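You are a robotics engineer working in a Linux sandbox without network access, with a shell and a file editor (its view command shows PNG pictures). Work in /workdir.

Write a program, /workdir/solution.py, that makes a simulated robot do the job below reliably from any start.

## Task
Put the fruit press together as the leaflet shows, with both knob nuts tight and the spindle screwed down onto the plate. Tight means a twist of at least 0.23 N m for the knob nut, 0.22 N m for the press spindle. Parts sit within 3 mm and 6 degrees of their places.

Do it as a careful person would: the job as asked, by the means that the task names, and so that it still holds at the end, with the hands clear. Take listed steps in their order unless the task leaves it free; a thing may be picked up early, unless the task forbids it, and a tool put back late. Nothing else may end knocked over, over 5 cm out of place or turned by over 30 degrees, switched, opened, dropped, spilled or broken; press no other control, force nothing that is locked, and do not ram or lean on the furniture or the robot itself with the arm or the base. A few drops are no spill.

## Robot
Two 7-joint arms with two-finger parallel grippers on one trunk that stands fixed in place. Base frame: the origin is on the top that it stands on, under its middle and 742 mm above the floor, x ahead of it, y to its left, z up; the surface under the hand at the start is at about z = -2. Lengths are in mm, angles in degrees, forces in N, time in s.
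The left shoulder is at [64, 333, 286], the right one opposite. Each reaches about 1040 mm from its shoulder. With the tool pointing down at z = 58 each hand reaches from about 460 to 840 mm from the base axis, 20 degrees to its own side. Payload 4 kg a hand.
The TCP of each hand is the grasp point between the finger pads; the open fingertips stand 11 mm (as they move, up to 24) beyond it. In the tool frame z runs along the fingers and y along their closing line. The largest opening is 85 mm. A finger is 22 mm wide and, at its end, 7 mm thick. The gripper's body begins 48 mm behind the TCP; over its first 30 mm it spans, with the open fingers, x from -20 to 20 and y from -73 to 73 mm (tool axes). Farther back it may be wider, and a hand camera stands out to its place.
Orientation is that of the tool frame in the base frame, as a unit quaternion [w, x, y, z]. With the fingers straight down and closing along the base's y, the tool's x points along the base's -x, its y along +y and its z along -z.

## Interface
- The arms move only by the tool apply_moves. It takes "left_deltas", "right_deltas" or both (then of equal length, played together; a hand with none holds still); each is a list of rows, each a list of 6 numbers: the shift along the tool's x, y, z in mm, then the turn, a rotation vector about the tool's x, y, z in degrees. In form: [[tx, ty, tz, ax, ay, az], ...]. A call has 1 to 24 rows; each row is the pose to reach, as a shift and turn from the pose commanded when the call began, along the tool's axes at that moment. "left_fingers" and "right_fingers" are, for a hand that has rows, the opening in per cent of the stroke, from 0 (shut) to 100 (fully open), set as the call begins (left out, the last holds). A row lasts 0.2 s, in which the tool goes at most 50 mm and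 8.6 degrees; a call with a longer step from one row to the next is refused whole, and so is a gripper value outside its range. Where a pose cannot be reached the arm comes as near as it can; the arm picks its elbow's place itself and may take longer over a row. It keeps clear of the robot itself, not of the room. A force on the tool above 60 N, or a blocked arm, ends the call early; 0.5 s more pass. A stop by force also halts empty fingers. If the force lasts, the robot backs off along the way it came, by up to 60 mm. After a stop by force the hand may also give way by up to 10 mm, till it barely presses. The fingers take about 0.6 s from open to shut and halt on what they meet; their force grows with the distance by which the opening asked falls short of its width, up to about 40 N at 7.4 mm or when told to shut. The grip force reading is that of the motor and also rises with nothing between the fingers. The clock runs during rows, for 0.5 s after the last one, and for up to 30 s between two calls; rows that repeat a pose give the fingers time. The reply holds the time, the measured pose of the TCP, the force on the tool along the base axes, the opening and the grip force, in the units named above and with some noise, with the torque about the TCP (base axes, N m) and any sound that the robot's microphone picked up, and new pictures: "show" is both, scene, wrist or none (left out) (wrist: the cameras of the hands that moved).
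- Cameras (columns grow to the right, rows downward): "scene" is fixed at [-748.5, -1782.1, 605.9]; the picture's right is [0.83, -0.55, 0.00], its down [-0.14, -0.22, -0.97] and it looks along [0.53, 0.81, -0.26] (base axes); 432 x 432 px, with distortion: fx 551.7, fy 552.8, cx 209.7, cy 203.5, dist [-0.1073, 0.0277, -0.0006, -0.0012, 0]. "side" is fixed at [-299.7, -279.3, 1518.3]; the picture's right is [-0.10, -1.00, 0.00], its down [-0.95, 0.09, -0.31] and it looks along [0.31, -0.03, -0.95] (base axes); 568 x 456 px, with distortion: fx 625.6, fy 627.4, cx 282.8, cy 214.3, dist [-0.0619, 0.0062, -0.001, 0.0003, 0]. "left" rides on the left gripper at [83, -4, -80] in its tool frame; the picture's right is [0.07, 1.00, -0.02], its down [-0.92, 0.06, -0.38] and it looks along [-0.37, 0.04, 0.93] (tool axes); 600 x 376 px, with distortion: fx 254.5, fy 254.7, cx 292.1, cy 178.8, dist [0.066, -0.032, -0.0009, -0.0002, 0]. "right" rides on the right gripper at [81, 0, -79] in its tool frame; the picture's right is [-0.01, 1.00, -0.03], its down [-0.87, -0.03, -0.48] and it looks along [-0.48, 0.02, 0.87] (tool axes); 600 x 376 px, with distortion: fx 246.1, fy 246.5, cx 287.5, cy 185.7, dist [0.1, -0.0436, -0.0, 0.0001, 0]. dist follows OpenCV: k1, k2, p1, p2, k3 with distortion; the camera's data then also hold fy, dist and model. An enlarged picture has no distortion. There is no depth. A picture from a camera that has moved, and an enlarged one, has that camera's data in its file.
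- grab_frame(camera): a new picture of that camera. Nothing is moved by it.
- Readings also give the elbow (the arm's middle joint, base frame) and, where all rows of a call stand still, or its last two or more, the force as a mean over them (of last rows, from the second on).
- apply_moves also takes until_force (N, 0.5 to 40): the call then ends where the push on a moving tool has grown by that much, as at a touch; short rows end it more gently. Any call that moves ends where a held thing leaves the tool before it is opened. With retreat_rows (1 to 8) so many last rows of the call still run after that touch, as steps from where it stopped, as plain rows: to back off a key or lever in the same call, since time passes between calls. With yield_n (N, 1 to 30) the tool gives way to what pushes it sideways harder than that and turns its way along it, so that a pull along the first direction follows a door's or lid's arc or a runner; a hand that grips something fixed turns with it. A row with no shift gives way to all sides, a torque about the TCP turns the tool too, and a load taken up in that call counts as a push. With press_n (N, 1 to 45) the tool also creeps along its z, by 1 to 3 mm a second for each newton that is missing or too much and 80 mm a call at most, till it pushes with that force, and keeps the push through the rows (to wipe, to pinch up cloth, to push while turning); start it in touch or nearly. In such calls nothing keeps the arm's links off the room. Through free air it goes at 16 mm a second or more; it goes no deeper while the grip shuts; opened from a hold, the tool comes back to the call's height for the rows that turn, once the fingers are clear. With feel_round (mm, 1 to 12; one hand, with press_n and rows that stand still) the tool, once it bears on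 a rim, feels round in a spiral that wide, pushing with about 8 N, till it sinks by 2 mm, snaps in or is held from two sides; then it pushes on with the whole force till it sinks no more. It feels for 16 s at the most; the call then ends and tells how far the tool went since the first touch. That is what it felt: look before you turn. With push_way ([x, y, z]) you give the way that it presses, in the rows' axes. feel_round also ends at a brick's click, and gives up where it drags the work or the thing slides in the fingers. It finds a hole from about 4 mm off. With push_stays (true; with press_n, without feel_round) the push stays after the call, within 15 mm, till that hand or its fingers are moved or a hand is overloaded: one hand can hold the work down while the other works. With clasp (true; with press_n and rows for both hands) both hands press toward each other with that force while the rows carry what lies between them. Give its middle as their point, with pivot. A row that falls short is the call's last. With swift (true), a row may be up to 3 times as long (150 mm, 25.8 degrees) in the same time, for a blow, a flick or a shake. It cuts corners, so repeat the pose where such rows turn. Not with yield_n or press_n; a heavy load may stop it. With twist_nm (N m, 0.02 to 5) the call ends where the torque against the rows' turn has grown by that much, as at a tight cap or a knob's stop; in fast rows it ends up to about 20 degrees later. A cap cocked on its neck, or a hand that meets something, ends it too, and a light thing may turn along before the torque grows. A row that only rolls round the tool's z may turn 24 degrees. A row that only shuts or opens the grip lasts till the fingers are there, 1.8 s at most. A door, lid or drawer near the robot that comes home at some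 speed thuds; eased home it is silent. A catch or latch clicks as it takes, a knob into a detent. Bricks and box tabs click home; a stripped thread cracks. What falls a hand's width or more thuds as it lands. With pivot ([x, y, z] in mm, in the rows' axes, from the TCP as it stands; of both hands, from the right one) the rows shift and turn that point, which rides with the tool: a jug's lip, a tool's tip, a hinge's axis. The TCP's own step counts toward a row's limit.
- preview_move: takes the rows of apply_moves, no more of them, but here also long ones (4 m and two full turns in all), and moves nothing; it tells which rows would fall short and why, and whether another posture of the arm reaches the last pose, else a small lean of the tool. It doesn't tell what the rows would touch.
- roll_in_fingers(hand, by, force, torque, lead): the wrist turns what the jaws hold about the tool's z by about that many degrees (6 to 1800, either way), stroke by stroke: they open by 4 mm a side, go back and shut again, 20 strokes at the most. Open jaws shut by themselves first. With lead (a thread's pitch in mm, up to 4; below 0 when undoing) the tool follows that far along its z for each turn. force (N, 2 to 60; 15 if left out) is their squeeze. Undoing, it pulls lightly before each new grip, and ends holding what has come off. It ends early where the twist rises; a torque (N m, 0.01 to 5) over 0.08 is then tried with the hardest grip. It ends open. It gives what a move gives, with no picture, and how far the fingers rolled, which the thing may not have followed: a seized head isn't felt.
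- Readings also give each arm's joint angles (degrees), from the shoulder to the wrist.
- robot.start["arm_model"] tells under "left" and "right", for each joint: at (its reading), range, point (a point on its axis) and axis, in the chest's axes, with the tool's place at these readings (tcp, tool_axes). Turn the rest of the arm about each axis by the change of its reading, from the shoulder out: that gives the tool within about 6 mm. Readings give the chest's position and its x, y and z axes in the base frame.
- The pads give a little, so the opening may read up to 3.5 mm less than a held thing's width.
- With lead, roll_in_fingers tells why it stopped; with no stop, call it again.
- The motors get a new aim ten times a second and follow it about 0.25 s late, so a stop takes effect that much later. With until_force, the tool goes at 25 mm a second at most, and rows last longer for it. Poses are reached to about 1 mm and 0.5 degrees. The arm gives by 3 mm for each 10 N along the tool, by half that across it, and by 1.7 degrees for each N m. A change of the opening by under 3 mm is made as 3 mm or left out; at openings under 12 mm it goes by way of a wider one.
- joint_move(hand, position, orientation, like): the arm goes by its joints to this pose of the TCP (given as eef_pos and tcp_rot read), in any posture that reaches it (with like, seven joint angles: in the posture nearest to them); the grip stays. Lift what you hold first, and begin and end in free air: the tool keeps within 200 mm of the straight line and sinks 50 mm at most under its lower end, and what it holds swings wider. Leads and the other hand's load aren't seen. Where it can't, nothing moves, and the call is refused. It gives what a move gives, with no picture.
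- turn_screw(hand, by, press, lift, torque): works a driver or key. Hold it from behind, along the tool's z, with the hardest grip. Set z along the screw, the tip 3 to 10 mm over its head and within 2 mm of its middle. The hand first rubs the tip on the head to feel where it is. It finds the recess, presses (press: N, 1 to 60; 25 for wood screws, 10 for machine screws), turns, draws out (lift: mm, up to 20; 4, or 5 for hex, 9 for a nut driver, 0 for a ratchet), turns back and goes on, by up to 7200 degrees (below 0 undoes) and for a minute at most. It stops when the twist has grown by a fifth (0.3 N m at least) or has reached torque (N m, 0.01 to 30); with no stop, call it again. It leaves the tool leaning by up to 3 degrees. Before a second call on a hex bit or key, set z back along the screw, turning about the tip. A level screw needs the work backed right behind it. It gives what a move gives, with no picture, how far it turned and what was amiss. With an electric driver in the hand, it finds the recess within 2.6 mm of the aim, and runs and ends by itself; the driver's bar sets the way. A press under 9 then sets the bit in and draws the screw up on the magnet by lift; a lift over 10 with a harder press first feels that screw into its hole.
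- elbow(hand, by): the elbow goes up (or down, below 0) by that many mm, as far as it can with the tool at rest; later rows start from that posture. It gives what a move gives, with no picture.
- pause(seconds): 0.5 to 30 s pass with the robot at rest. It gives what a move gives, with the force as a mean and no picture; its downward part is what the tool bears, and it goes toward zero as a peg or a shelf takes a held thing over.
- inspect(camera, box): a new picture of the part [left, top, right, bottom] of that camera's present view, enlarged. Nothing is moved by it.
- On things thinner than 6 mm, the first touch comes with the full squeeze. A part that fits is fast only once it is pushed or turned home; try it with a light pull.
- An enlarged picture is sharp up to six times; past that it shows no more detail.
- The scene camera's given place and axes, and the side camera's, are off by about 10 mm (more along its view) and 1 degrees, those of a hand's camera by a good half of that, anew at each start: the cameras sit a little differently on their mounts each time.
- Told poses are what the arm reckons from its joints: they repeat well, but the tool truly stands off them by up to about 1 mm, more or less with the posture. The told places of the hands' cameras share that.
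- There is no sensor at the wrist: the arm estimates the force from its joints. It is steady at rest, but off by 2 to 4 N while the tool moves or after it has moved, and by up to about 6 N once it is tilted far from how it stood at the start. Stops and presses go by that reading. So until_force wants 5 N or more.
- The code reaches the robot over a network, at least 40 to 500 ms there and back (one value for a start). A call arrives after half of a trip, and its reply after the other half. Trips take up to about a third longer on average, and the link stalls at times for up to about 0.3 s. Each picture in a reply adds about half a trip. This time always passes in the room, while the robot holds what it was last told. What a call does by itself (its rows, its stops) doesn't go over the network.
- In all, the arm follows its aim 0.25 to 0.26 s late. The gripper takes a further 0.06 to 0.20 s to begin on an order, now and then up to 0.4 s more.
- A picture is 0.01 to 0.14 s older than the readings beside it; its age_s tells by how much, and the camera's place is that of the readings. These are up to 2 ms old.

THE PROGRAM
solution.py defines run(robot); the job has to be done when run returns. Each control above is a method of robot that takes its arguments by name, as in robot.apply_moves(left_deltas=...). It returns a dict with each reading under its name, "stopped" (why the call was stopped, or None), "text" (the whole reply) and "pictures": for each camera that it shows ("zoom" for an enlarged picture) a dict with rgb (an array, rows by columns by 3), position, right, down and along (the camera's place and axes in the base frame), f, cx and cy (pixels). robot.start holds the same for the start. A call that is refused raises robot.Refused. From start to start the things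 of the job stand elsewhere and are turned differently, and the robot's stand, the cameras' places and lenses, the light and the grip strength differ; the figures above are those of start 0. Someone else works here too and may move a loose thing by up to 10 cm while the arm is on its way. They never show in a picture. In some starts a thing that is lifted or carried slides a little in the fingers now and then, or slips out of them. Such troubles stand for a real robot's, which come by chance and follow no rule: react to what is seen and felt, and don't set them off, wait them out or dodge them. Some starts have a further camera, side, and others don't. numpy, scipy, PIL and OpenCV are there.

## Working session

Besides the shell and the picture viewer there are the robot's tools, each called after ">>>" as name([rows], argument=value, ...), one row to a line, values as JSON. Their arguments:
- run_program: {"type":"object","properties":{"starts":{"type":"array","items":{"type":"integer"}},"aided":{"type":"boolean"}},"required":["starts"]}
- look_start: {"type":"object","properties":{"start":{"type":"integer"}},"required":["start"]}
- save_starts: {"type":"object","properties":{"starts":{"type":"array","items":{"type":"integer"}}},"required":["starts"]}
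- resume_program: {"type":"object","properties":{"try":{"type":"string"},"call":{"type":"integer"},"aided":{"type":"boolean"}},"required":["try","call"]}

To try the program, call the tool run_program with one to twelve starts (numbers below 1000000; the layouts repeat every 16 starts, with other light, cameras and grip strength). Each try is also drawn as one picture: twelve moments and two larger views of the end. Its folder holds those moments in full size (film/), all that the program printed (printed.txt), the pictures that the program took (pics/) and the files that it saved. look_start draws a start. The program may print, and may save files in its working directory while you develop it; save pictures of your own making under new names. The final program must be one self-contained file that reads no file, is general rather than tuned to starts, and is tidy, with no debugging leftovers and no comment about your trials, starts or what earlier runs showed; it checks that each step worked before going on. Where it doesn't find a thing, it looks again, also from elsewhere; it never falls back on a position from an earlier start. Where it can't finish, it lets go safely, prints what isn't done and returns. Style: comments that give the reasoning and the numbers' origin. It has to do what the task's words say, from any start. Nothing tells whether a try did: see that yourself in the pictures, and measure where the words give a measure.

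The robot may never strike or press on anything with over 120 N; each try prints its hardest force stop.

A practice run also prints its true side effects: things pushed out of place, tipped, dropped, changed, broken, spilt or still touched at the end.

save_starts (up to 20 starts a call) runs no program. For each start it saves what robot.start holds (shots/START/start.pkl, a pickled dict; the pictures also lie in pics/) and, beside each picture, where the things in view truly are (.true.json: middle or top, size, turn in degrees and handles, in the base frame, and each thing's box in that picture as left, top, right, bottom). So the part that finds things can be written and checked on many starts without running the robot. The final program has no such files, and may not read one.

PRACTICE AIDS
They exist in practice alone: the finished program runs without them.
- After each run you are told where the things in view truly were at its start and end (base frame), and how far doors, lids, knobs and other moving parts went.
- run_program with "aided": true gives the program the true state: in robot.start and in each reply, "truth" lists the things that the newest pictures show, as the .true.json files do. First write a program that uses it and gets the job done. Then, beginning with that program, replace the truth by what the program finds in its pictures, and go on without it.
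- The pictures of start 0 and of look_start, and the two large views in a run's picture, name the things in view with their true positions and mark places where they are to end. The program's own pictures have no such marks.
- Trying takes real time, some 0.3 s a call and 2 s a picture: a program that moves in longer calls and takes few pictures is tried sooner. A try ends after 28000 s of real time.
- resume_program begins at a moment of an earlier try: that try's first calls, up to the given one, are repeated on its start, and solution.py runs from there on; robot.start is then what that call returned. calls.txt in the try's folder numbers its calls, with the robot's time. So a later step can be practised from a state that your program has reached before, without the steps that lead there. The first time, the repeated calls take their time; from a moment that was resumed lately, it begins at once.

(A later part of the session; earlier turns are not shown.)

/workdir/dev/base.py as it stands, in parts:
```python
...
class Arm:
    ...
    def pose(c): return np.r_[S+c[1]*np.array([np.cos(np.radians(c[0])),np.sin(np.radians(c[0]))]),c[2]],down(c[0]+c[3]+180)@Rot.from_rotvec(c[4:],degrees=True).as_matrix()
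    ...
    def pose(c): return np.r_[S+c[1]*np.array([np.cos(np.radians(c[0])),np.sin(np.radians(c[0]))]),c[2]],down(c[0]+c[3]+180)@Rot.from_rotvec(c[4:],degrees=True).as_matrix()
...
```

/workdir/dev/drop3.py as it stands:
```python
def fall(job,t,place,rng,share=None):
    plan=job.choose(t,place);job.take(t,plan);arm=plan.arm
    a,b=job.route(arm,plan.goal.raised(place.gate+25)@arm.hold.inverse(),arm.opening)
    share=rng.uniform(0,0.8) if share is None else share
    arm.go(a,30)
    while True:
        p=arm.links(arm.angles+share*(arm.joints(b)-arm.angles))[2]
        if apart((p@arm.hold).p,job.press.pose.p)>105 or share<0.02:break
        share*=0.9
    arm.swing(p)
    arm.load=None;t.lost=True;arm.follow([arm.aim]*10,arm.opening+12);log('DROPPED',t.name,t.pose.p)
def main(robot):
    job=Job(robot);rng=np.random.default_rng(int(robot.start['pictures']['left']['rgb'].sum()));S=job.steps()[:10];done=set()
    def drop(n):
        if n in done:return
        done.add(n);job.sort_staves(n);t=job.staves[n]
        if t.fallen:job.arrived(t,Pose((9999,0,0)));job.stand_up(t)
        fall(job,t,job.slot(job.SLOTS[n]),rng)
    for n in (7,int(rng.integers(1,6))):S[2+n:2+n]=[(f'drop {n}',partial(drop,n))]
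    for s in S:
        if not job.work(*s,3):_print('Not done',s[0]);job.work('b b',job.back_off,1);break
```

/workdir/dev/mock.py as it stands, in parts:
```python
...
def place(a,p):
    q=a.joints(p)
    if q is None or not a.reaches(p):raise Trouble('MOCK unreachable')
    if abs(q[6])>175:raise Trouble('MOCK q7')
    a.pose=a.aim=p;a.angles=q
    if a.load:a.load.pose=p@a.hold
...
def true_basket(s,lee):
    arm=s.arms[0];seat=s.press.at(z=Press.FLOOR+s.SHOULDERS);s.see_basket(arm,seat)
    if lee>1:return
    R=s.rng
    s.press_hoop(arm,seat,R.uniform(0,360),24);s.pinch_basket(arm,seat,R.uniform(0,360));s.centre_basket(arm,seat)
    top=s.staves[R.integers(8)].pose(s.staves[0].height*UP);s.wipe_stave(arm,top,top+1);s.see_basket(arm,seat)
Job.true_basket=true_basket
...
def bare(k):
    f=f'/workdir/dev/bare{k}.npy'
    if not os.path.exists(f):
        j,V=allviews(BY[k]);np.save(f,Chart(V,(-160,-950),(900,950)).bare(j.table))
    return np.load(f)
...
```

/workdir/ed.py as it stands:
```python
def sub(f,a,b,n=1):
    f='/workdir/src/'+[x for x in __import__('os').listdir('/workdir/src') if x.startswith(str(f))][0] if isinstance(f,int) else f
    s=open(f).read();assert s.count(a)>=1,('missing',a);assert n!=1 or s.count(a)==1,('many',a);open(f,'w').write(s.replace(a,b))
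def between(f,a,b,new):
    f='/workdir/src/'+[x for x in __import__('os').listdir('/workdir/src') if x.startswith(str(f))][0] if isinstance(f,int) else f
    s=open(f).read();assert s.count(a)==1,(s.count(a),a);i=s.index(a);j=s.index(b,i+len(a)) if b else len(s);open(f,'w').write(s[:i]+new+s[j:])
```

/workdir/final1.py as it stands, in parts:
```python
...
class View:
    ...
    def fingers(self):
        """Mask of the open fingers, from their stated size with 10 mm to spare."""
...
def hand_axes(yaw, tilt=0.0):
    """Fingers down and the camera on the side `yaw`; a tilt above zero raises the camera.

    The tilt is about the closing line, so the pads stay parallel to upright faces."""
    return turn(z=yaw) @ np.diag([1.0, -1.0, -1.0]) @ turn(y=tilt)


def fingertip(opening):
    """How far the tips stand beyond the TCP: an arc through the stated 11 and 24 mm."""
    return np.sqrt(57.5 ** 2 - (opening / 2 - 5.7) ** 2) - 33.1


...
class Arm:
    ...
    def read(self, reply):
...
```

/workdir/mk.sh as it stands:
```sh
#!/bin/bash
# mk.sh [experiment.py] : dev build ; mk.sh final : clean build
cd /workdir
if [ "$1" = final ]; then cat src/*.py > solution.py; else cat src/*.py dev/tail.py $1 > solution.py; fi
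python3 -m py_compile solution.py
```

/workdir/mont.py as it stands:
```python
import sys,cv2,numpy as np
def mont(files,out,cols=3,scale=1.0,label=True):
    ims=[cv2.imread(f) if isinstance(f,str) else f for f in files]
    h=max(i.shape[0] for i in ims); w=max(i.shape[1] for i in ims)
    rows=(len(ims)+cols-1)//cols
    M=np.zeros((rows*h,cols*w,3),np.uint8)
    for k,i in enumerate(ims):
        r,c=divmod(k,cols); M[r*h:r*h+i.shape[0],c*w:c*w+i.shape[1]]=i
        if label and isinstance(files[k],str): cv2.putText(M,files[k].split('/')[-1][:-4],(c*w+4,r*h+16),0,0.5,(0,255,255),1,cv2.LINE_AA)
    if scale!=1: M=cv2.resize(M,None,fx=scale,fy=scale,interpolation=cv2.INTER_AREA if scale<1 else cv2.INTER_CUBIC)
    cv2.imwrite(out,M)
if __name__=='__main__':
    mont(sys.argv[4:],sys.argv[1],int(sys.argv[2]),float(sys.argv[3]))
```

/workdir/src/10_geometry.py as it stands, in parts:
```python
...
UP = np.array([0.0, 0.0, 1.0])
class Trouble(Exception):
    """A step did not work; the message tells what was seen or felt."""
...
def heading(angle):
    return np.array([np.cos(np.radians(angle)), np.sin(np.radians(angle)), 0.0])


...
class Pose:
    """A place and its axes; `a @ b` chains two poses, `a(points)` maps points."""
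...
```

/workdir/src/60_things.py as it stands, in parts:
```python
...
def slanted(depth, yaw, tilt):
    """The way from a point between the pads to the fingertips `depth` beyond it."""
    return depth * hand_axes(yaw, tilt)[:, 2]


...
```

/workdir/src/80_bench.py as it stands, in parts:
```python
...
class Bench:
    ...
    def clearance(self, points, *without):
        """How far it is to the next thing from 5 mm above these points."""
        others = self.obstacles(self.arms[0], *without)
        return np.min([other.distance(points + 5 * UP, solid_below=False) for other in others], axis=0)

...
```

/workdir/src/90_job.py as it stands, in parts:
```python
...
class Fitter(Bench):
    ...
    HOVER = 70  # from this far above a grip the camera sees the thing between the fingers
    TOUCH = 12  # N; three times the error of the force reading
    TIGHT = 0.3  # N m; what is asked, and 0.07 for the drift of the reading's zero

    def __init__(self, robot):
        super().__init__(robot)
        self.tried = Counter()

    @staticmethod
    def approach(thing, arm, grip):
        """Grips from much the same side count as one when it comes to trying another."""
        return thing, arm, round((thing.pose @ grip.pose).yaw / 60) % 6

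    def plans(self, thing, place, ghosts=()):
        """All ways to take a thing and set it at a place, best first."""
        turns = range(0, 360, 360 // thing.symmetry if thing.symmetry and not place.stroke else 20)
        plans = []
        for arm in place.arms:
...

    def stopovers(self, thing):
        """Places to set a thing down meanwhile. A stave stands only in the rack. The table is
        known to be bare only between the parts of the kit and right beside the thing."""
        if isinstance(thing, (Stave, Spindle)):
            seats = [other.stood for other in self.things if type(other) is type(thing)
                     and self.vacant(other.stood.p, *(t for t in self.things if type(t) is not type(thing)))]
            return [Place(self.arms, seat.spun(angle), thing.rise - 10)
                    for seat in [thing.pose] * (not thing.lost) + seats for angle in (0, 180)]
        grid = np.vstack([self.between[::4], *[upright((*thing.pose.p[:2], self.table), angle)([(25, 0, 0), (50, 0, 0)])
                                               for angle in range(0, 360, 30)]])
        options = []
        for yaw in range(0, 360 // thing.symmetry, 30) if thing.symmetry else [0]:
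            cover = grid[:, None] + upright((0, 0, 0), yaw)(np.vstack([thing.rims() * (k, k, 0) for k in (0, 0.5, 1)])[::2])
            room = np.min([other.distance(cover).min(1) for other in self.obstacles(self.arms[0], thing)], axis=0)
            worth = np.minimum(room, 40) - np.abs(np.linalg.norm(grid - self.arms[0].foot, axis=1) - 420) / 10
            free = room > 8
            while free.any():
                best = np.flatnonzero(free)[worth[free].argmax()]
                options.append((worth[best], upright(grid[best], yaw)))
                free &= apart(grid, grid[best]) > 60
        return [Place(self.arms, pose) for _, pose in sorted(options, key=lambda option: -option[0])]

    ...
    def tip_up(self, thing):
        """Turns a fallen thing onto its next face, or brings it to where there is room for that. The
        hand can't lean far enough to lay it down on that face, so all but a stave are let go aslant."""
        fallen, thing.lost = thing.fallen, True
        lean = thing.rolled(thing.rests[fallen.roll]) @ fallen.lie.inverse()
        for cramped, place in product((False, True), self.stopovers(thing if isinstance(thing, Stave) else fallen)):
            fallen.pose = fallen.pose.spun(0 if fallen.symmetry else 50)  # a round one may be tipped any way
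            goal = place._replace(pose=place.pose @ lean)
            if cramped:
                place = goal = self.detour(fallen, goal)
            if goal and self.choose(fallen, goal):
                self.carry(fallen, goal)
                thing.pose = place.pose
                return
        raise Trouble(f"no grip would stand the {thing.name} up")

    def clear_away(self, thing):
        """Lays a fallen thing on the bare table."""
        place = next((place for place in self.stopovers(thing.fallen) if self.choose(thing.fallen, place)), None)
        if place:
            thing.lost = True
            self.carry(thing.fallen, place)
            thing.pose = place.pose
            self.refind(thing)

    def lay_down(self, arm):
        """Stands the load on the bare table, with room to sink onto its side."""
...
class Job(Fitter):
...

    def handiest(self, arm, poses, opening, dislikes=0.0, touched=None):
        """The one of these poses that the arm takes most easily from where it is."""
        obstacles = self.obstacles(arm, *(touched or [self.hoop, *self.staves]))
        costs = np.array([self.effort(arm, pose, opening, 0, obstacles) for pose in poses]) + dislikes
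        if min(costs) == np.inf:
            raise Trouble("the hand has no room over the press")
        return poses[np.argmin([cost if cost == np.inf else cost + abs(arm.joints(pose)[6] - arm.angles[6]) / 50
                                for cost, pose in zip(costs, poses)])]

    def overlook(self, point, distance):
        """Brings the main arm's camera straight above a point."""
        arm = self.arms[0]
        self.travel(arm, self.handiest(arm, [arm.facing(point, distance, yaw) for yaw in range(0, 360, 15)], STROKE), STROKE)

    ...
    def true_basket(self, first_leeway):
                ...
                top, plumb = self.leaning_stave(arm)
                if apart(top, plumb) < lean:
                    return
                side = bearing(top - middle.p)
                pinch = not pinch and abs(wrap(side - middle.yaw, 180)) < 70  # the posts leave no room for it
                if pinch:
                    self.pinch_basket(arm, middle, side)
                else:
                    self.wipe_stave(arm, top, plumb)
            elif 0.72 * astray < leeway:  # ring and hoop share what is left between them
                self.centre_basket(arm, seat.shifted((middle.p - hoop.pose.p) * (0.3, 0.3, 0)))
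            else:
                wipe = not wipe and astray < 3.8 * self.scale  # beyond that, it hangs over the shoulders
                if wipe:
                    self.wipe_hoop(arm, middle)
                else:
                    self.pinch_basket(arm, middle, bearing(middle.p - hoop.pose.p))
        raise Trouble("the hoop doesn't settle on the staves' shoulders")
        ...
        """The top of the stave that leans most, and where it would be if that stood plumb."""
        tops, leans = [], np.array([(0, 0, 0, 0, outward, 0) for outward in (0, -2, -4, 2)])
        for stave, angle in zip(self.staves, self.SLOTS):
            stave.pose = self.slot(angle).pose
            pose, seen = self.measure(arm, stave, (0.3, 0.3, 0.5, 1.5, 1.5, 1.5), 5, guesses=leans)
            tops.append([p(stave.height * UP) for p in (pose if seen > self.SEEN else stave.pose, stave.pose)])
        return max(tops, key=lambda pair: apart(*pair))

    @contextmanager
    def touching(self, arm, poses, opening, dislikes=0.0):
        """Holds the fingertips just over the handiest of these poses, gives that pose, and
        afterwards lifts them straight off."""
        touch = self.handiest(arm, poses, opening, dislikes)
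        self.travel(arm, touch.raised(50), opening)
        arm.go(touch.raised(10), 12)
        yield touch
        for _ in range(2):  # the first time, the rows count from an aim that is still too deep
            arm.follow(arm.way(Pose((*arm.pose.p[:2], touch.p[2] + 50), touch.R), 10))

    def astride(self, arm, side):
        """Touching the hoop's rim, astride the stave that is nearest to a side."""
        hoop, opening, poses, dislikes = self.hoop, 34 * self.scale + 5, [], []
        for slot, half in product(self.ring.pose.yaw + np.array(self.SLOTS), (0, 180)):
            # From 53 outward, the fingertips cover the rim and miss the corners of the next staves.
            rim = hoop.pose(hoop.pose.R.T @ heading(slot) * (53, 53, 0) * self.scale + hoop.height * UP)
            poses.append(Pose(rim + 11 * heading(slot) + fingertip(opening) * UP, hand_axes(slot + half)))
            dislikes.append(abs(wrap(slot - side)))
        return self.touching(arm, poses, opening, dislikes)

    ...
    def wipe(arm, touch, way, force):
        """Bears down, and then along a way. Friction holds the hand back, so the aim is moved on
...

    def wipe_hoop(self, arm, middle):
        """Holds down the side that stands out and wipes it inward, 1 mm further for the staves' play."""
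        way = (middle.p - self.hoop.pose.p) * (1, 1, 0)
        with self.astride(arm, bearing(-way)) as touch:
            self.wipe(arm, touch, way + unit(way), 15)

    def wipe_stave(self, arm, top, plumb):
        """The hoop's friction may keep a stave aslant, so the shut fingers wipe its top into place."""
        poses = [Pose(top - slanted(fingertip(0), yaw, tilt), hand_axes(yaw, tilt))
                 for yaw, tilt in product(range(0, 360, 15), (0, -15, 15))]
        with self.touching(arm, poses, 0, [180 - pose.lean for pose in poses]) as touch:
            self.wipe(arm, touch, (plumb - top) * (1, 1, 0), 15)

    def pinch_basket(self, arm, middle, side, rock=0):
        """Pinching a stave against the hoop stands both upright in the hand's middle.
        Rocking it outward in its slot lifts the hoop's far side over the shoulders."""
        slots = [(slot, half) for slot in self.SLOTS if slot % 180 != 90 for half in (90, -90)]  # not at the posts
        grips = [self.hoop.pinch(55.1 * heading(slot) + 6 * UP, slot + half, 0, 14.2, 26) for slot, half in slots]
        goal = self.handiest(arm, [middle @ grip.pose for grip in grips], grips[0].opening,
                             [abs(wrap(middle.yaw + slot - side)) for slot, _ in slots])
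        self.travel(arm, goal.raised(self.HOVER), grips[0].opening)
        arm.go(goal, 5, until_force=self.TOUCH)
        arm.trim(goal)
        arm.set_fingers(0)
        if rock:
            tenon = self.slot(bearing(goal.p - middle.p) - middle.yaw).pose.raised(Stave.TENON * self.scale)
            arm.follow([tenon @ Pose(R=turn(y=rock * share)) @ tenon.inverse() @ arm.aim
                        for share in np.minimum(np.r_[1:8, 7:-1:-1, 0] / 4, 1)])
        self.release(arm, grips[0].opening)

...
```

```bash
cd /workdir && cat > /tmp/e4.py <<'E'
import sys;sys.path.append('/workdir')
from ed import *
sub(90,'''                thing.pose = place.pose
                return
        raise Trouble(f"no grip would stand the {thing.name} up")
''','''                thing.pose = place.pose
                return
        self.drag_clear(fallen)

    def drag_clear(self, fallen):
        """Where the fingers have no room beside a lying stave, they bear on it and wipe it into the open."""
        def room(way):
            rims = fallen.pose(fallen.rims())
            return np.mean([self.clearance(rims + share * way, fallen).min() for share in (0.2, 0.4, 1)])
        if not isinstance(fallen.thing, Stave) or room(0) > 25:
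            raise Trouble(f"no grip would stand the {fallen.name} up")
        top = fallen.pose((fallen.height + 4) * UP)
        self.wipe_top(self.arms[0], top, top + max((30 * heading(angle) for angle in range(0, 360, 15)), key=room), 8)
''')
s=open('/workdir/src/90_job.py').read()
def cut(a,b):
    global s
    i=s.index(a);j=s.index(b,i);t=s[i:j];s=s[:i]+s[j:];return t
h=cut('    def handiest(self','    def overlook(self')
t=cut('    @contextmanager\n','    def astride(self')
w=cut('    @staticmethod\n    def wipe(arm','    def wipe_hoop(self')
cut('    def wipe_stave(self','    def pinch_basket(self')
h=h.replace('''*(touched or [self.hoop, *self.staves]))''','''*(touched or [thing for thing in self.things if isinstance(thing, (Hoop, Stave))]))''').replace("the hand has no room over the press","the hand has no room where it is needed")
wt='''    def wipe_top(self, arm, top, goal, force):
        """Wipes a point on top of a thing toward a goal with the shut fingers."""
        poses = [Pose(top - slanted(fingertip(0), yaw, tilt), hand_axes(yaw, tilt))
                 for yaw, tilt in product(range(0, 360, 15), (0, -15, 15))]
        with self.touching(arm, poses, 0, [180 - pose.lean for pose in poses]) as touch:
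            self.wipe(arm, touch, (goal - top) * (1, 1, 0), force)

'''
s=s.replace('    def stopovers(self',h+t+w+wt+'    def stopovers(self')
s=s.replace('''                else:
                    self.wipe_stave(arm, top, plumb)''','''                else:  # the hoop's friction may keep it aslant
                    self.wipe_top(arm, top, plumb, 15)''')
open('/workdir/src/90_job.py','w').write(s)
sub('/workdir/dev/mock.py','s.wipe_stave(arm,top,top+1)','s.wipe_top(arm,top,top+1,15)')
E
python3 /tmp/e4.py; ./mk.sh dev/drop3.py; cd dev; (FALL=s timeout 500 python3 mock.py 0 8 2 > o1.txt 2>&1 & FALL=n timeout 250 python3 mock.py 1 8 2 >o2.txt 2>&1; FALL=p timeout 250 python3 mock.py 1 6 2 >>o2.txt 2>&1; wait; cat o1.txt o2.txt | cut -c1-200)
```

```text
0 ok 28 {'tip': 2, 'detour': 1} 
2 ok 43 {'tip': 1} 
4 ok 28 {'stave cost 30': 1, 'tip': 1} 
6 ok 100 {'tip': 2, 'detour': 2} 
1 FAIL 230 {'tip': 4, 'detour': 1432} {'knob nut 1: no grip would stand the knob nut up': 4} la397>225 be307>261 fell90/0@472,349
1 ok 35 {'tip': 1} 
3 ok 33 {'tip': 1} 
5 ok 40 {'helper': 2, 'tip': 2, 'detour': 1} 
```

>>> run_program(starts=[80,81,83,86,89,92], aided=true)

```text
start 80: the program ran to its end; ended at 1006 s after 464 calls; force stops 0; side effects: none; picture: runs/080_start80/film.png
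truly, at the start (base frame, mm): stave ring middle [199.0, -766.0, 9.0], turned -91.0 degrees; stave middle [139.0, -482.0, 57.0], turned 49.0 degrees; stave middle [108.0, -518.0, 57.0], turned 49.0 degrees; stave middle [78.0, -553.0, 57.0], turned 49.0 degrees; stave middle [48.0, -588.0, 57.0], turned 49.0 degrees; stave middle [183.0, -520.0, 57.0], turned -128.0 degrees; stave middle [152.0, -555.0, 57.0], turned -131.0 degrees; stave middle [122.0, -591.0, 57.0], turned -131.0 degrees; stave middle [92.0, -626.0, 57.0], turned -131.0 degrees; iron hoop middle [304.0, -48.0, 8.0], turned -105.0 degrees; pressing plate middle [340.0, 133.0, 46.0], turned -63.0 degrees; cross beam middle [122.0, -67.0, 13.0], turned -95.0 degrees; knob nut middle [155.0, 217.0, 6.0], turned -84.0 degrees; knob nut middle [258.0, 179.0, 6.0], turned -114.0 degrees; press spindle middle [293.0, -550.0, 48.0], turned 132.0 degrees; leaflet middle [498.0, -239.0, 138.0], turned -90.0 degrees
truly, at the end (base frame, mm): stave ring middle [288.0, -289.0, 33.0], turned -93.0 degrees; stave middle [329.0, -291.0, 82.0], turned -93.0 degrees; stave middle [312.0, -327.0, 82.0], turned -139.0 degrees; stave middle [239.0, -323.0, 82.0], turned 132.0 degrees; stave middle [275.0, -340.0, 82.0], turned 176.0 degrees; stave middle [315.0, -254.0, 82.0], turned -48.0 degrees; stave middle [243.0, -250.0, 82.0], turned 42.0 degrees; stave middle [226.0, -286.0, 82.0], turned 87.0 degrees; stave middle [280.0, -237.0, 82.0], turned -2.0 degrees; iron hoop middle [304.0, -48.0, 8.0], turned -105.0 degrees; pressing plate middle [340.0, 133.0, 46.0], turned -63.0 degrees; cross beam middle [122.0, -67.0, 13.0], turned -95.0 degrees; knob nut middle [155.0, 217.0, 6.0], turned -84.0 degrees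; knob nut middle [258.0, 179.0, 6.0], turned -114.0 degrees; press spindle middle [293.0, -550.0, 48.0], turned 132.0 degrees; leaflet middle [498.0, -239.0, 138.0], turned -90.0 degrees
END ring:0.9/0 stave8:1.3/0 hoop:265.2/0 plate:428.8/0 beam:312.2/0 nut2:464.7/0 spindle:294.9/0

start 81: the program ran to its end; ended at 1328 s after 526 calls; force stops 0; side effects: none; picture: runs/080_start81/film.png
truly, at the start (base frame, mm): stave ring middle [388.0, 478.0, 9.0], turned -101.0 degrees; stave middle [185.0, 157.0, 60.0], turned 84.0 degrees; stave middle [180.0, 108.0, 60.0], turned 84.0 degrees; stave middle [174.0, 58.0, 60.0], turned 84.0 degrees; stave middle [169.0, 8.0, 60.0], turned 84.0 degrees; stave middle [247.0, 151.0, 60.0], turned -93.0 degrees; stave middle [242.0, 101.0, 60.0], turned -96.0 degrees; stave middle [236.0, 51.0, 60.0], turned -96.0 degrees; stave middle [231.0, 2.0, 60.0], turned -96.0 degrees; iron hoop middle [260.0, -170.0, 9.0], turned -117.0 degrees; pressing plate middle [465.0, 614.0, 49.0], turned -110.0 degrees; cross beam middle [213.0, 472.0, 13.0], turned -93.0 degrees; knob nut middle [272.0, 742.0, 7.0], turned -132.0 degrees; knob nut middle [356.0, 618.0, 7.0], turned -106.0 degrees; press spindle middle [447.0, -36.0, 51.0], turned 121.0 degrees; spindle block middle [447.0, -35.0, 18.0], turned -115.0 degrees
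truly, at the end (base frame, mm): stave ring middle [406.0, 221.0, 35.0], turned -101.0 degrees; stave middle [341.0, 234.0, 87.0], turned 78.0 degrees; stave middle [426.0, 177.0, 87.0], turned -147.0 degrees; stave middle [385.0, 169.0, 87.0], turned 168.0 degrees; stave middle [349.0, 192.0, 87.0], turned 123.0 degrees; stave middle [449.0, 212.0, 87.0], turned -102.0 degrees; stave middle [441.0, 254.0, 87.0], turned -58.0 degrees; stave middle [364.0, 269.0, 87.0], turned 33.0 degrees; stave middle [406.0, 277.0, 87.0], turned -12.0 degrees; iron hoop middle [260.0, -170.0, 9.0], turned -117.0 degrees; pressing plate middle [465.0, 614.0, 49.0], turned -110.0 degrees; cross beam middle [213.0, 472.0, 13.0], turned -93.0 degrees; knob nut middle [272.0, 742.0, 7.0], turned -132.0 degrees; knob nut middle [356.0, 618.0, 7.0], turned -106.0 degrees; press spindle middle [447.0, -36.0, 51.0], turned 121.0 degrees; stave rack middle [208.0, 79.0, 8.0], turned -96.0 degrees
Trouble with drop 7: the stave has to be looked for
END ring:1.9/0 stave8:2.5/0 hoop:430.9/0 plate:400.1/0 beam:350.0/0 nut2:480.2/0 spindle:302.2/0

start 83: the program ran to its end; ended at 471 s after 204 calls; force stops 0; side effects: none; picture: runs/080_start83/film.png
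truly, at the start (base frame, mm): stave ring middle [328.0, 536.0, 8.0], turned -80.0 degrees; stave middle [126.0, 158.0, 59.0], turned 90.0 degrees; stave middle [126.0, 109.0, 59.0], turned 90.0 degrees; stave middle [126.0, 60.0, 59.0], turned 90.0 degrees; stave middle [125.0, 12.0, 59.0], turned 90.0 degrees; stave middle [187.0, 158.0, 59.0], turned -91.0 degrees; stave middle [187.0, 109.0, 59.0], turned -90.0 degrees; stave middle [187.0, 60.0, 59.0], turned -90.0 degrees; stave middle [186.0, 11.0, 59.0], turned -90.0 degrees; iron hoop middle [198.0, -107.0, 8.0], turned -79.0 degrees; pressing plate middle [388.0, 660.0, 47.0], turned -96.0 degrees; cross beam middle [120.0, 592.0, 13.0], turned -99.0 degrees; knob nut middle [199.0, 781.0, 6.0], turned -71.0 degrees; knob nut middle [311.0, 777.0, 6.0], turned -99.0 degrees; press spindle middle [468.0, 46.0, 50.0], turned 52.0 degrees; spindle block middle [468.0, 46.0, 17.0], turned -77.0 degrees
truly, at the end (base frame, mm): stave ring middle [376.0, 492.0, 8.0], turned -80.0 degrees; stave middle [126.0, 158.0, 59.0], turned 90.0 degrees; stave middle [126.0, 109.0, 59.0], turned 90.0 degrees; stave middle [126.0, 60.0, 59.0], turned 90.0 degrees; stave middle [125.0, 12.0, 59.0], turned 90.0 degrees; stave middle [187.0, 158.0, 59.0], turned -91.0 degrees; stave middle [187.0, 109.0, 59.0], turned -90.0 degrees; stave middle [187.0, 60.0, 59.0], turned -90.0 degrees; stave middle [186.0, 11.0, 59.0], turned -90.0 degrees; iron hoop middle [198.0, -107.0, 8.0], turned -79.0 degrees; pressing plate middle [388.0, 660.0, 47.0], turned -96.0 degrees; cross beam middle [120.0, 592.0, 13.0], turned -99.0 degrees; knob nut middle [199.0, 781.0, 6.0], turned -71.0 degrees; knob nut middle [311.0, 777.0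, 6.0], turned -99.0 degrees; press spindle middle [468.0, 46.0, 50.0], turned 52.0 degrees; leaflet middle [629.0, 350.0, 137.0], turned -88.0 degrees
Trouble with the stave ring: the stave ring has to be looked for
Trouble with the stave ring: the stave ring doesn't go in
Trouble with the stave ring: the stave ring doesn't go in
Not done the stave ring
END ring:214.0/0 stave8:294.4/0 hoop:429.6/0 plate:384.5/0 beam:416.4/0 nut2:465.4/0 spindle:301.7/0

start 86: the program ran to its end; ended at 956 s after 440 calls; force stops 0; side effects: none; picture: runs/080_start86/film.png
truly, at the start (base frame, mm): stave ring middle [257.0, 508.0, 1.0], turned -121.0 degrees; stave middle [154.0, 137.0, 50.0], turned 99.0 degrees; stave middle [161.0, 90.0, 50.0], turned 98.0 degrees; stave middle [168.0, 43.0, 50.0], turned 98.0 degrees; stave middle [175.0, -4.0, 50.0], turned 98.0 degrees; stave middle [213.0, 145.0, 50.0], turned -82.0 degrees; stave middle [219.0, 98.0, 50.0], turned -82.0 degrees; stave middle [226.0, 52.0, 50.0], turned -82.0 degrees; stave middle [233.0, 5.0, 50.0], turned -82.0 degrees; iron hoop middle [219.0, -133.0, 0.0], turned -80.0 degrees; pressing plate middle [452.0, 149.0, 39.0], turned -103.0 degrees; cross beam middle [66.0, 529.0, 5.0], turned -72.0 degrees; knob nut middle [154.0, 655.0, -1.0], turned -85.0 degrees; knob nut middle [195.0, 814.0, -1.0], turned -88.0 degrees; press spindle middle [364.0, 757.0, 41.0], turned 106.0 degrees; stave rack middle [194.0, 71.0, 0.0], turned -82.0 degrees
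truly, at the end (base frame, mm): stave ring middle [330.0, 330.0, 26.0], turned -87.0 degrees; stave middle [268.0, 326.0, 75.0], turned 93.0 degrees; stave middle [359.0, 295.0, 75.0], turned -132.0 degrees; stave middle [285.0, 291.0, 75.0], turned 138.0 degrees; stave middle [323.0, 277.0, 75.0], turned -177.0 degrees; stave middle [317.0, 382.0, 75.0], turned 3.0 degrees; stave middle [372.0, 333.0, 75.0], turned -87.0 degrees; stave middle [355.0, 369.0, 75.0], turned -42.0 degrees; stave middle [280.0, 365.0, 75.0], turned 48.0 degrees; iron hoop middle [219.0, -133.0, 0.0], turned -80.0 degrees; pressing plate middle [452.0, 149.0, 39.0], turned -103.0 degrees; cross beam middle [66.0, 529.0, 5.0], turned -72.0 degrees; knob nut middle [154.0, 655.0, -1.0], turned -85.0 degrees; knob nut middle [195.0, 814.0, -1.0], turned -88.0 degrees; press spindle middle [364.0, 757.0, 41.0], turned 106.0 degrees; stave rack middle [194.0, 71.0, 0.0], turned -82.0 degrees
END ring:1.3/0 stave8:1.6/0 hoop:485.1/0 plate:228.0/0 beam:359.8/0 nut2:444.1/0 spindle:452.2/0

start 89: the program ran to its end; ended at 2703 s after 863 calls; force stops 0; side effects: none; picture: runs/080_start89/film.png
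truly, at the start (base frame, mm): stave ring middle [379.0, 36.0, 3.0], turned -91.0 degrees; stave middle [176.0, -386.0, 53.0], turned 125.0 degrees; stave middle [204.0, -426.0, 53.0], turned 125.0 degrees; stave middle [233.0, -466.0, 53.0], turned 125.0 degrees; stave middle [261.0, -506.0, 53.0], turned 125.0 degrees; stave middle [226.0, -351.0, 53.0], turned -55.0 degrees; stave middle [254.0, -391.0, 53.0], turned -55.0 degrees; stave middle [282.0, -431.0, 53.0], turned -55.0 degrees; stave middle [310.0, -471.0, 53.0], turned -55.0 degrees; iron hoop middle [329.0, -674.0, 2.0], turned -105.0 degrees; pressing plate middle [377.0, -381.0, 42.0], turned -69.0 degrees; cross beam middle [198.0, 20.0, 7.0], turned -88.0 degrees; knob nut middle [96.0, 177.0, 0.0], turned -120.0 degrees; knob nut middle [225.0, 289.0, 0.0], turned -86.0 degrees; press spindle middle [463.0, 188.0, 44.0], turned -138.0 degrees; leaflet middle [617.0, -234.0, 123.0], turned -95.0 degrees
truly, at the end (base frame, mm): stave ring middle [373.0, -186.0, 28.0], turned -90.0 degrees; stave middle [324.0, -225.0, 79.0], turned 135.0 degrees; stave middle [416.0, -186.0, 79.0], turned -90.0 degrees; stave middle [400.0, -225.0, 79.0], turned -135.0 degrees; stave middle [400.0, -148.0, 79.0], turned -45.0 degrees; stave middle [308.0, -187.0, 79.0], turned 91.0 degrees; stave middle [363.0, -365.0, -1.0], turned -47.0 degrees; stave middle [324.0, -148.0, 79.0], turned 45.0 degrees; stave middle [362.0, -133.0, 79.0], turned 0.0 degrees; iron hoop middle [329.0, -674.0, 2.0], turned -105.0 degrees; pressing plate middle [414.0, -400.0, 42.0], turned -74.0 degrees; cross beam middle [198.0, 20.0, 7.0], turned -88.0 degrees; knob nut middle [96.0, 177.0, 0.0], turned -120.0 degrees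; knob nut middle [225.0, 289.0, 0.0], turned -86.0 degrees; press spindle middle [463.0, 188.0, 44.0], turned -138.0 degrees; stave rack middle [265.0, -446.0, 2.0], turned -54.0 degrees
Trouble with the stave ring: the stave ring slipped out of the fingers
Trouble with drop 7: the hand has no room where it is needed
Trouble with stave 8: the hand has no room where it is needed
Trouble with stave 8: the hand has no room where it is needed
END ring:1.0/0 stave8:147.9/90 hoop:501.6/0 plate:224.9/0 beam:309.9/0 nut2:440.0/0 spindle:413.2/0

start 92: the program ran to its end; ended at 1044 s after 509 calls; force stops 0; side effects: none; picture: runs/080_start92/film.png
truly, at the start (base frame, mm): stave ring middle [268.0, 15.0, 9.0], turned -57.0 degrees; stave middle [236.0, -441.0, 59.0], turned 120.0 degrees; stave middle [260.0, -482.0, 59.0], turned 116.0 degrees; stave middle [283.0, -524.0, 59.0], turned 123.0 degrees; stave middle [307.0, -566.0, 59.0], turned 120.0 degrees; stave middle [288.0, -411.0, 59.0], turned -60.0 degrees; stave middle [312.0, -453.0, 59.0], turned -60.0 degrees; stave middle [336.0, -494.0, 59.0], turned -60.0 degrees; stave middle [359.0, -536.0, 59.0], turned -60.0 degrees; iron hoop middle [497.0, -674.0, 9.0], turned -78.0 degrees; pressing plate middle [142.0, 160.0, 48.0], turned -35.0 degrees; cross beam middle [111.0, -226.0, 13.0], turned -52.0 degrees; knob nut middle [90.0, 95.0, 7.0], turned -35.0 degrees; knob nut middle [-29.0, 94.0, 7.0], turned -90.0 degrees; press spindle middle [600.0, -340.0, 50.0], turned 79.0 degrees; leaflet middle [556.0, 89.0, 136.0], turned -51.0 degrees
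truly, at the end (base frame, mm): stave ring middle [379.0, -184.0, 34.0], turned -55.0 degrees; stave middle [360.0, -243.0, 85.0], turned 170.0 degrees; stave middle [327.0, -221.0, 85.0], turned 125.0 degrees; stave middle [422.0, -199.0, 85.0], turned -101.0 degrees; stave middle [401.0, -233.0, 85.0], turned -145.0 degrees; stave middle [413.0, -159.0, 85.0], turned -55.0 degrees; stave middle [379.0, -137.0, 85.0], turned -9.0 degrees; stave middle [318.0, -180.0, 85.0], turned 80.0 degrees; stave middle [339.0, -146.0, 85.0], turned 34.0 degrees; iron hoop middle [497.0, -674.0, 9.0], turned -78.0 degrees; pressing plate middle [142.0, 160.0, 48.0], turned -35.0 degrees; cross beam middle [111.0, -226.0, 13.0], turned -52.0 degrees; knob nut middle [90.0, 95.0, 7.0], turned -35.0 degrees; knob nut middle [-29.0, 94.0, 7.0], turned -90.0 degrees; press spindle middle [600.0, -340.0, 50.0], turned 79.0 degrees; spindle block middle [600.0, -340.0, 18.0], turned -46.0 degrees
END ring:1.1/0 stave8:2.2/0 hoop:512.9/0 plate:420.1/0 beam:307.7/0 nut2:437.5/0 spindle:308.8/0
```

```bash
cd /workdir && f=runs/080_start83/log.txt; grep "pin \|fit .*press base\|TAKE\|P Trouble" $f | sed 's/ x \[[^]]*\]//' | cut -c1-150 | head -8; n=$(grep -n "fingers': 0.0" $f | head -1 | cut -d: -f1); sed -n "$((n+4)),$((n+22))p" $f | sed 's/ Tz.*q7 [-0-9.]*//; s/ x \[[^]]*\]//; s/stopped in.*/STOP/; s/apply . ([^)]*)//' | cut -c1-130; grep "pin " runs/078_start2003/log.txt | sed 's/ x \[[^]]*\]//' | cut -c1-150; grep "TAKE stave ring" runs/078_start2003/log.txt runs/079_start67/log.txt | cut -c1-170
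```

```text
[31 118s]   fit 1 press base  0.73 380 at [343.58 280.8   -3.94] yaw -2.4 lean 0.0  
[37 134s]   pin 3 post's stud [0.96 0.96] at [339.06 180.48 194.24]
[43 150s]   pin 5 post's stud [0.88 0.93] at [347.85 381.7  194.12]
[43 150s] TAKE stave ring [318.   532.    -3.32] left cost 8.1 grip [-0.    7.22 31.15] yaw -90 tilt 5
[50 176s] P Trouble with the stave ring: the stave ring has to be looked for
[57 197s] TAKE stave ring [362.9 488.6  -3.3] left cost 8.7 grip [ 0.   11.73 31.21] yaw -90 tilt 0
[117 306s] P Trouble with the stave ring: the stave ring doesn't go in
[128 333s] TAKE stave ring [363.34 489.24  -3.28] left cost 12.7 grip [ 0.   11.73 31.21] yaw -90 tilt 0
[69 229s]     joint l   -> [343.8, 293.1, 257.9] F [-1.1, 2.8, -2.3]  
[70 232s]       -> [343.6, 292.5, 96.8] F [-0.3, 0.1, 1.0]  
[71 232s]   fit 12 stave ring HELD 0.94 217 at [343.41 281.3   63.04] yaw -2.8 lean 2.3  TRUE-fit [-21.1, 0.7, 0.7] tilt 2
[72 232s]   fit 13 stave ring HELD 0.61 217 at [343.48 281.38  63.01] yaw -2.9 lean 2.6  TRUE-fit [-21.2, 0.7, 0.7] tilt 2
[73 235s]       -> [343.5, 293.6, 78.0] F [0.7, 1.5, 0.8]  
[74 235s]   fit 14 stave ring HELD 0.94 217 at [342.88 280.51  44.42] yaw -2.4 lean 0.5  TRUE-fit [-20.7, 0.9, 0.4] tilt 0
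[75 237s]       -> [344.4, 294.2, 78.0] F [0.2, 1.1, 2.7]  
[76 240s]      {'until_force': 12} -> [343.6, 294.0, 60.7] F [0.4, 0.2, 1.8] STOP
[77 242s]       -> [344.1, 294.0, 78.2] F [-0.1, 1.6, -1.0]  
[78 242s]   fit 15 stave ring HELD 0.74 220 at [343.64 281.24  44.72] yaw -2.5 lean 0.4  TRUE-fit [-21.3, 1.3, 1.0] tilt 1
[79 242s]   fit 16 stave ring HELD 0.73 220 at [343.47 281.14  44.68] yaw -2.4 lean 0.3 (27 guesses) TRUE-fit [-21.2, 1.3, 1.0] ti
[80 245s]      {'until_force': 12} -> [344.5, 294.2, 62.6] F [-1.6, 0.6, -2.1] STOP
[81 247s]       -> [343.6, 294.0, 77.7] F [0.8, 1.3, -3.4]  
[82 247s]   fit 17 stave ring HELD 0.84 215 at [343.39 280.87  44.21] yaw -2.6 lean 0.2  TRUE-fit [-21.1, 1.6, 0.6] tilt 1
[83 249s]       -> [343.8, 292.6, 77.8] F [-0.6, 0.3, -0.7]  
[84 251s]       -> [343.9, 291.8, 78.2] F [-1.4, 0.4, 0.7]  
[85 253s]      {'until_force': 12} -> [343.8, 291.2, 72.5] F [-1.1, 1.6, 1.6] STOP
[86 254s]       -> [343.9, 294.7, 77.6] F [-2.0, -0.5, -0.3]  
[87 254s]   fit 18 stave ring HELD 0.91 219 at [343.89 281.75  44.21] yaw -2.6 lean 0.2  TRUE-fit [-21.6, 1.7, 0.5] tilt 0
[38 128s]   pin 3 post's stud [0.82 0.92] at [339.62 180.91 194.19]
[44 143s]   pin 5 post's stud [0.82 0.89] at [348.32 382.31 194.06]
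runs/078_start2003/log.txt:[44 143s] TAKE stave ring [318.   534.    -3.55] left cost 8.1 grip [-0.    7.23 31.15] yaw -90 tilt 5
runs/079_start67/log.txt:[43 152s] TAKE stave ring [318.   534.    -2.81] left cost 8.1 grip [ 0.   11.75 31.22] yaw -90 tilt 0
```

```bash
cd /workdir && f=runs/080_start83/log.txt; grep "fit [0-9]* stave ring" $f | head -6 | sed 's/ x \[[^]]*\]//' | cut -c1-150; ls runs/080_start83/pics | grep "left.png" | tail -2; python3 mont.py v/a.png 3 0.7 runs/080_start83/pics/$(ls runs/080_start83/pics | grep "left.png" | tail -1) runs/080_start83/f007.jpg runs/080_start83/f009.jpg
```

```text
[48 173s]   fit 6 stave ring  0.96 244 at [317.4  533.27  -3.42] yaw 9.6 lean 0.0  TRUE-fit [-0.0, 0.9, 0.2] tilt 0
[50 176s]   fit 7 stave ring  0.01 232 at [316.2  532.97  -3.47] yaw 9.5 lean 0.0  TRUE-fit [47.2, -43.7, 0.2] tilt 0
[57 197s]   fit 8 stave ring  0.99 274 at [362.9 488.6  -3.3] yaw -170.4 lean 0.0  TRUE-fit [21.7, 4.2, 0.1] tilt 0
[61 207s]   fit 9 stave ring  0.99 258 at [363.26 489.02  -3.07] yaw -170.4 lean 0.0  TRUE-fit [21.3, 3.8, -0.2] tilt 0
[63 210s]   fit 10 stave ring  0.99 241 at [363.34 489.24  -3.28] yaw -170.4 lean 0.0  TRUE-fit [21.3, 3.6, 0.0] tilt 0
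[67 217s]   fit 11 stave ring HELD 0.93 210 at [362.46 489.24  51.47] yaw -170.8 lean 0.2  TRUE-fit [21.2, 3.4, 0.3] tilt 0
074_left.png
237_left.png
```

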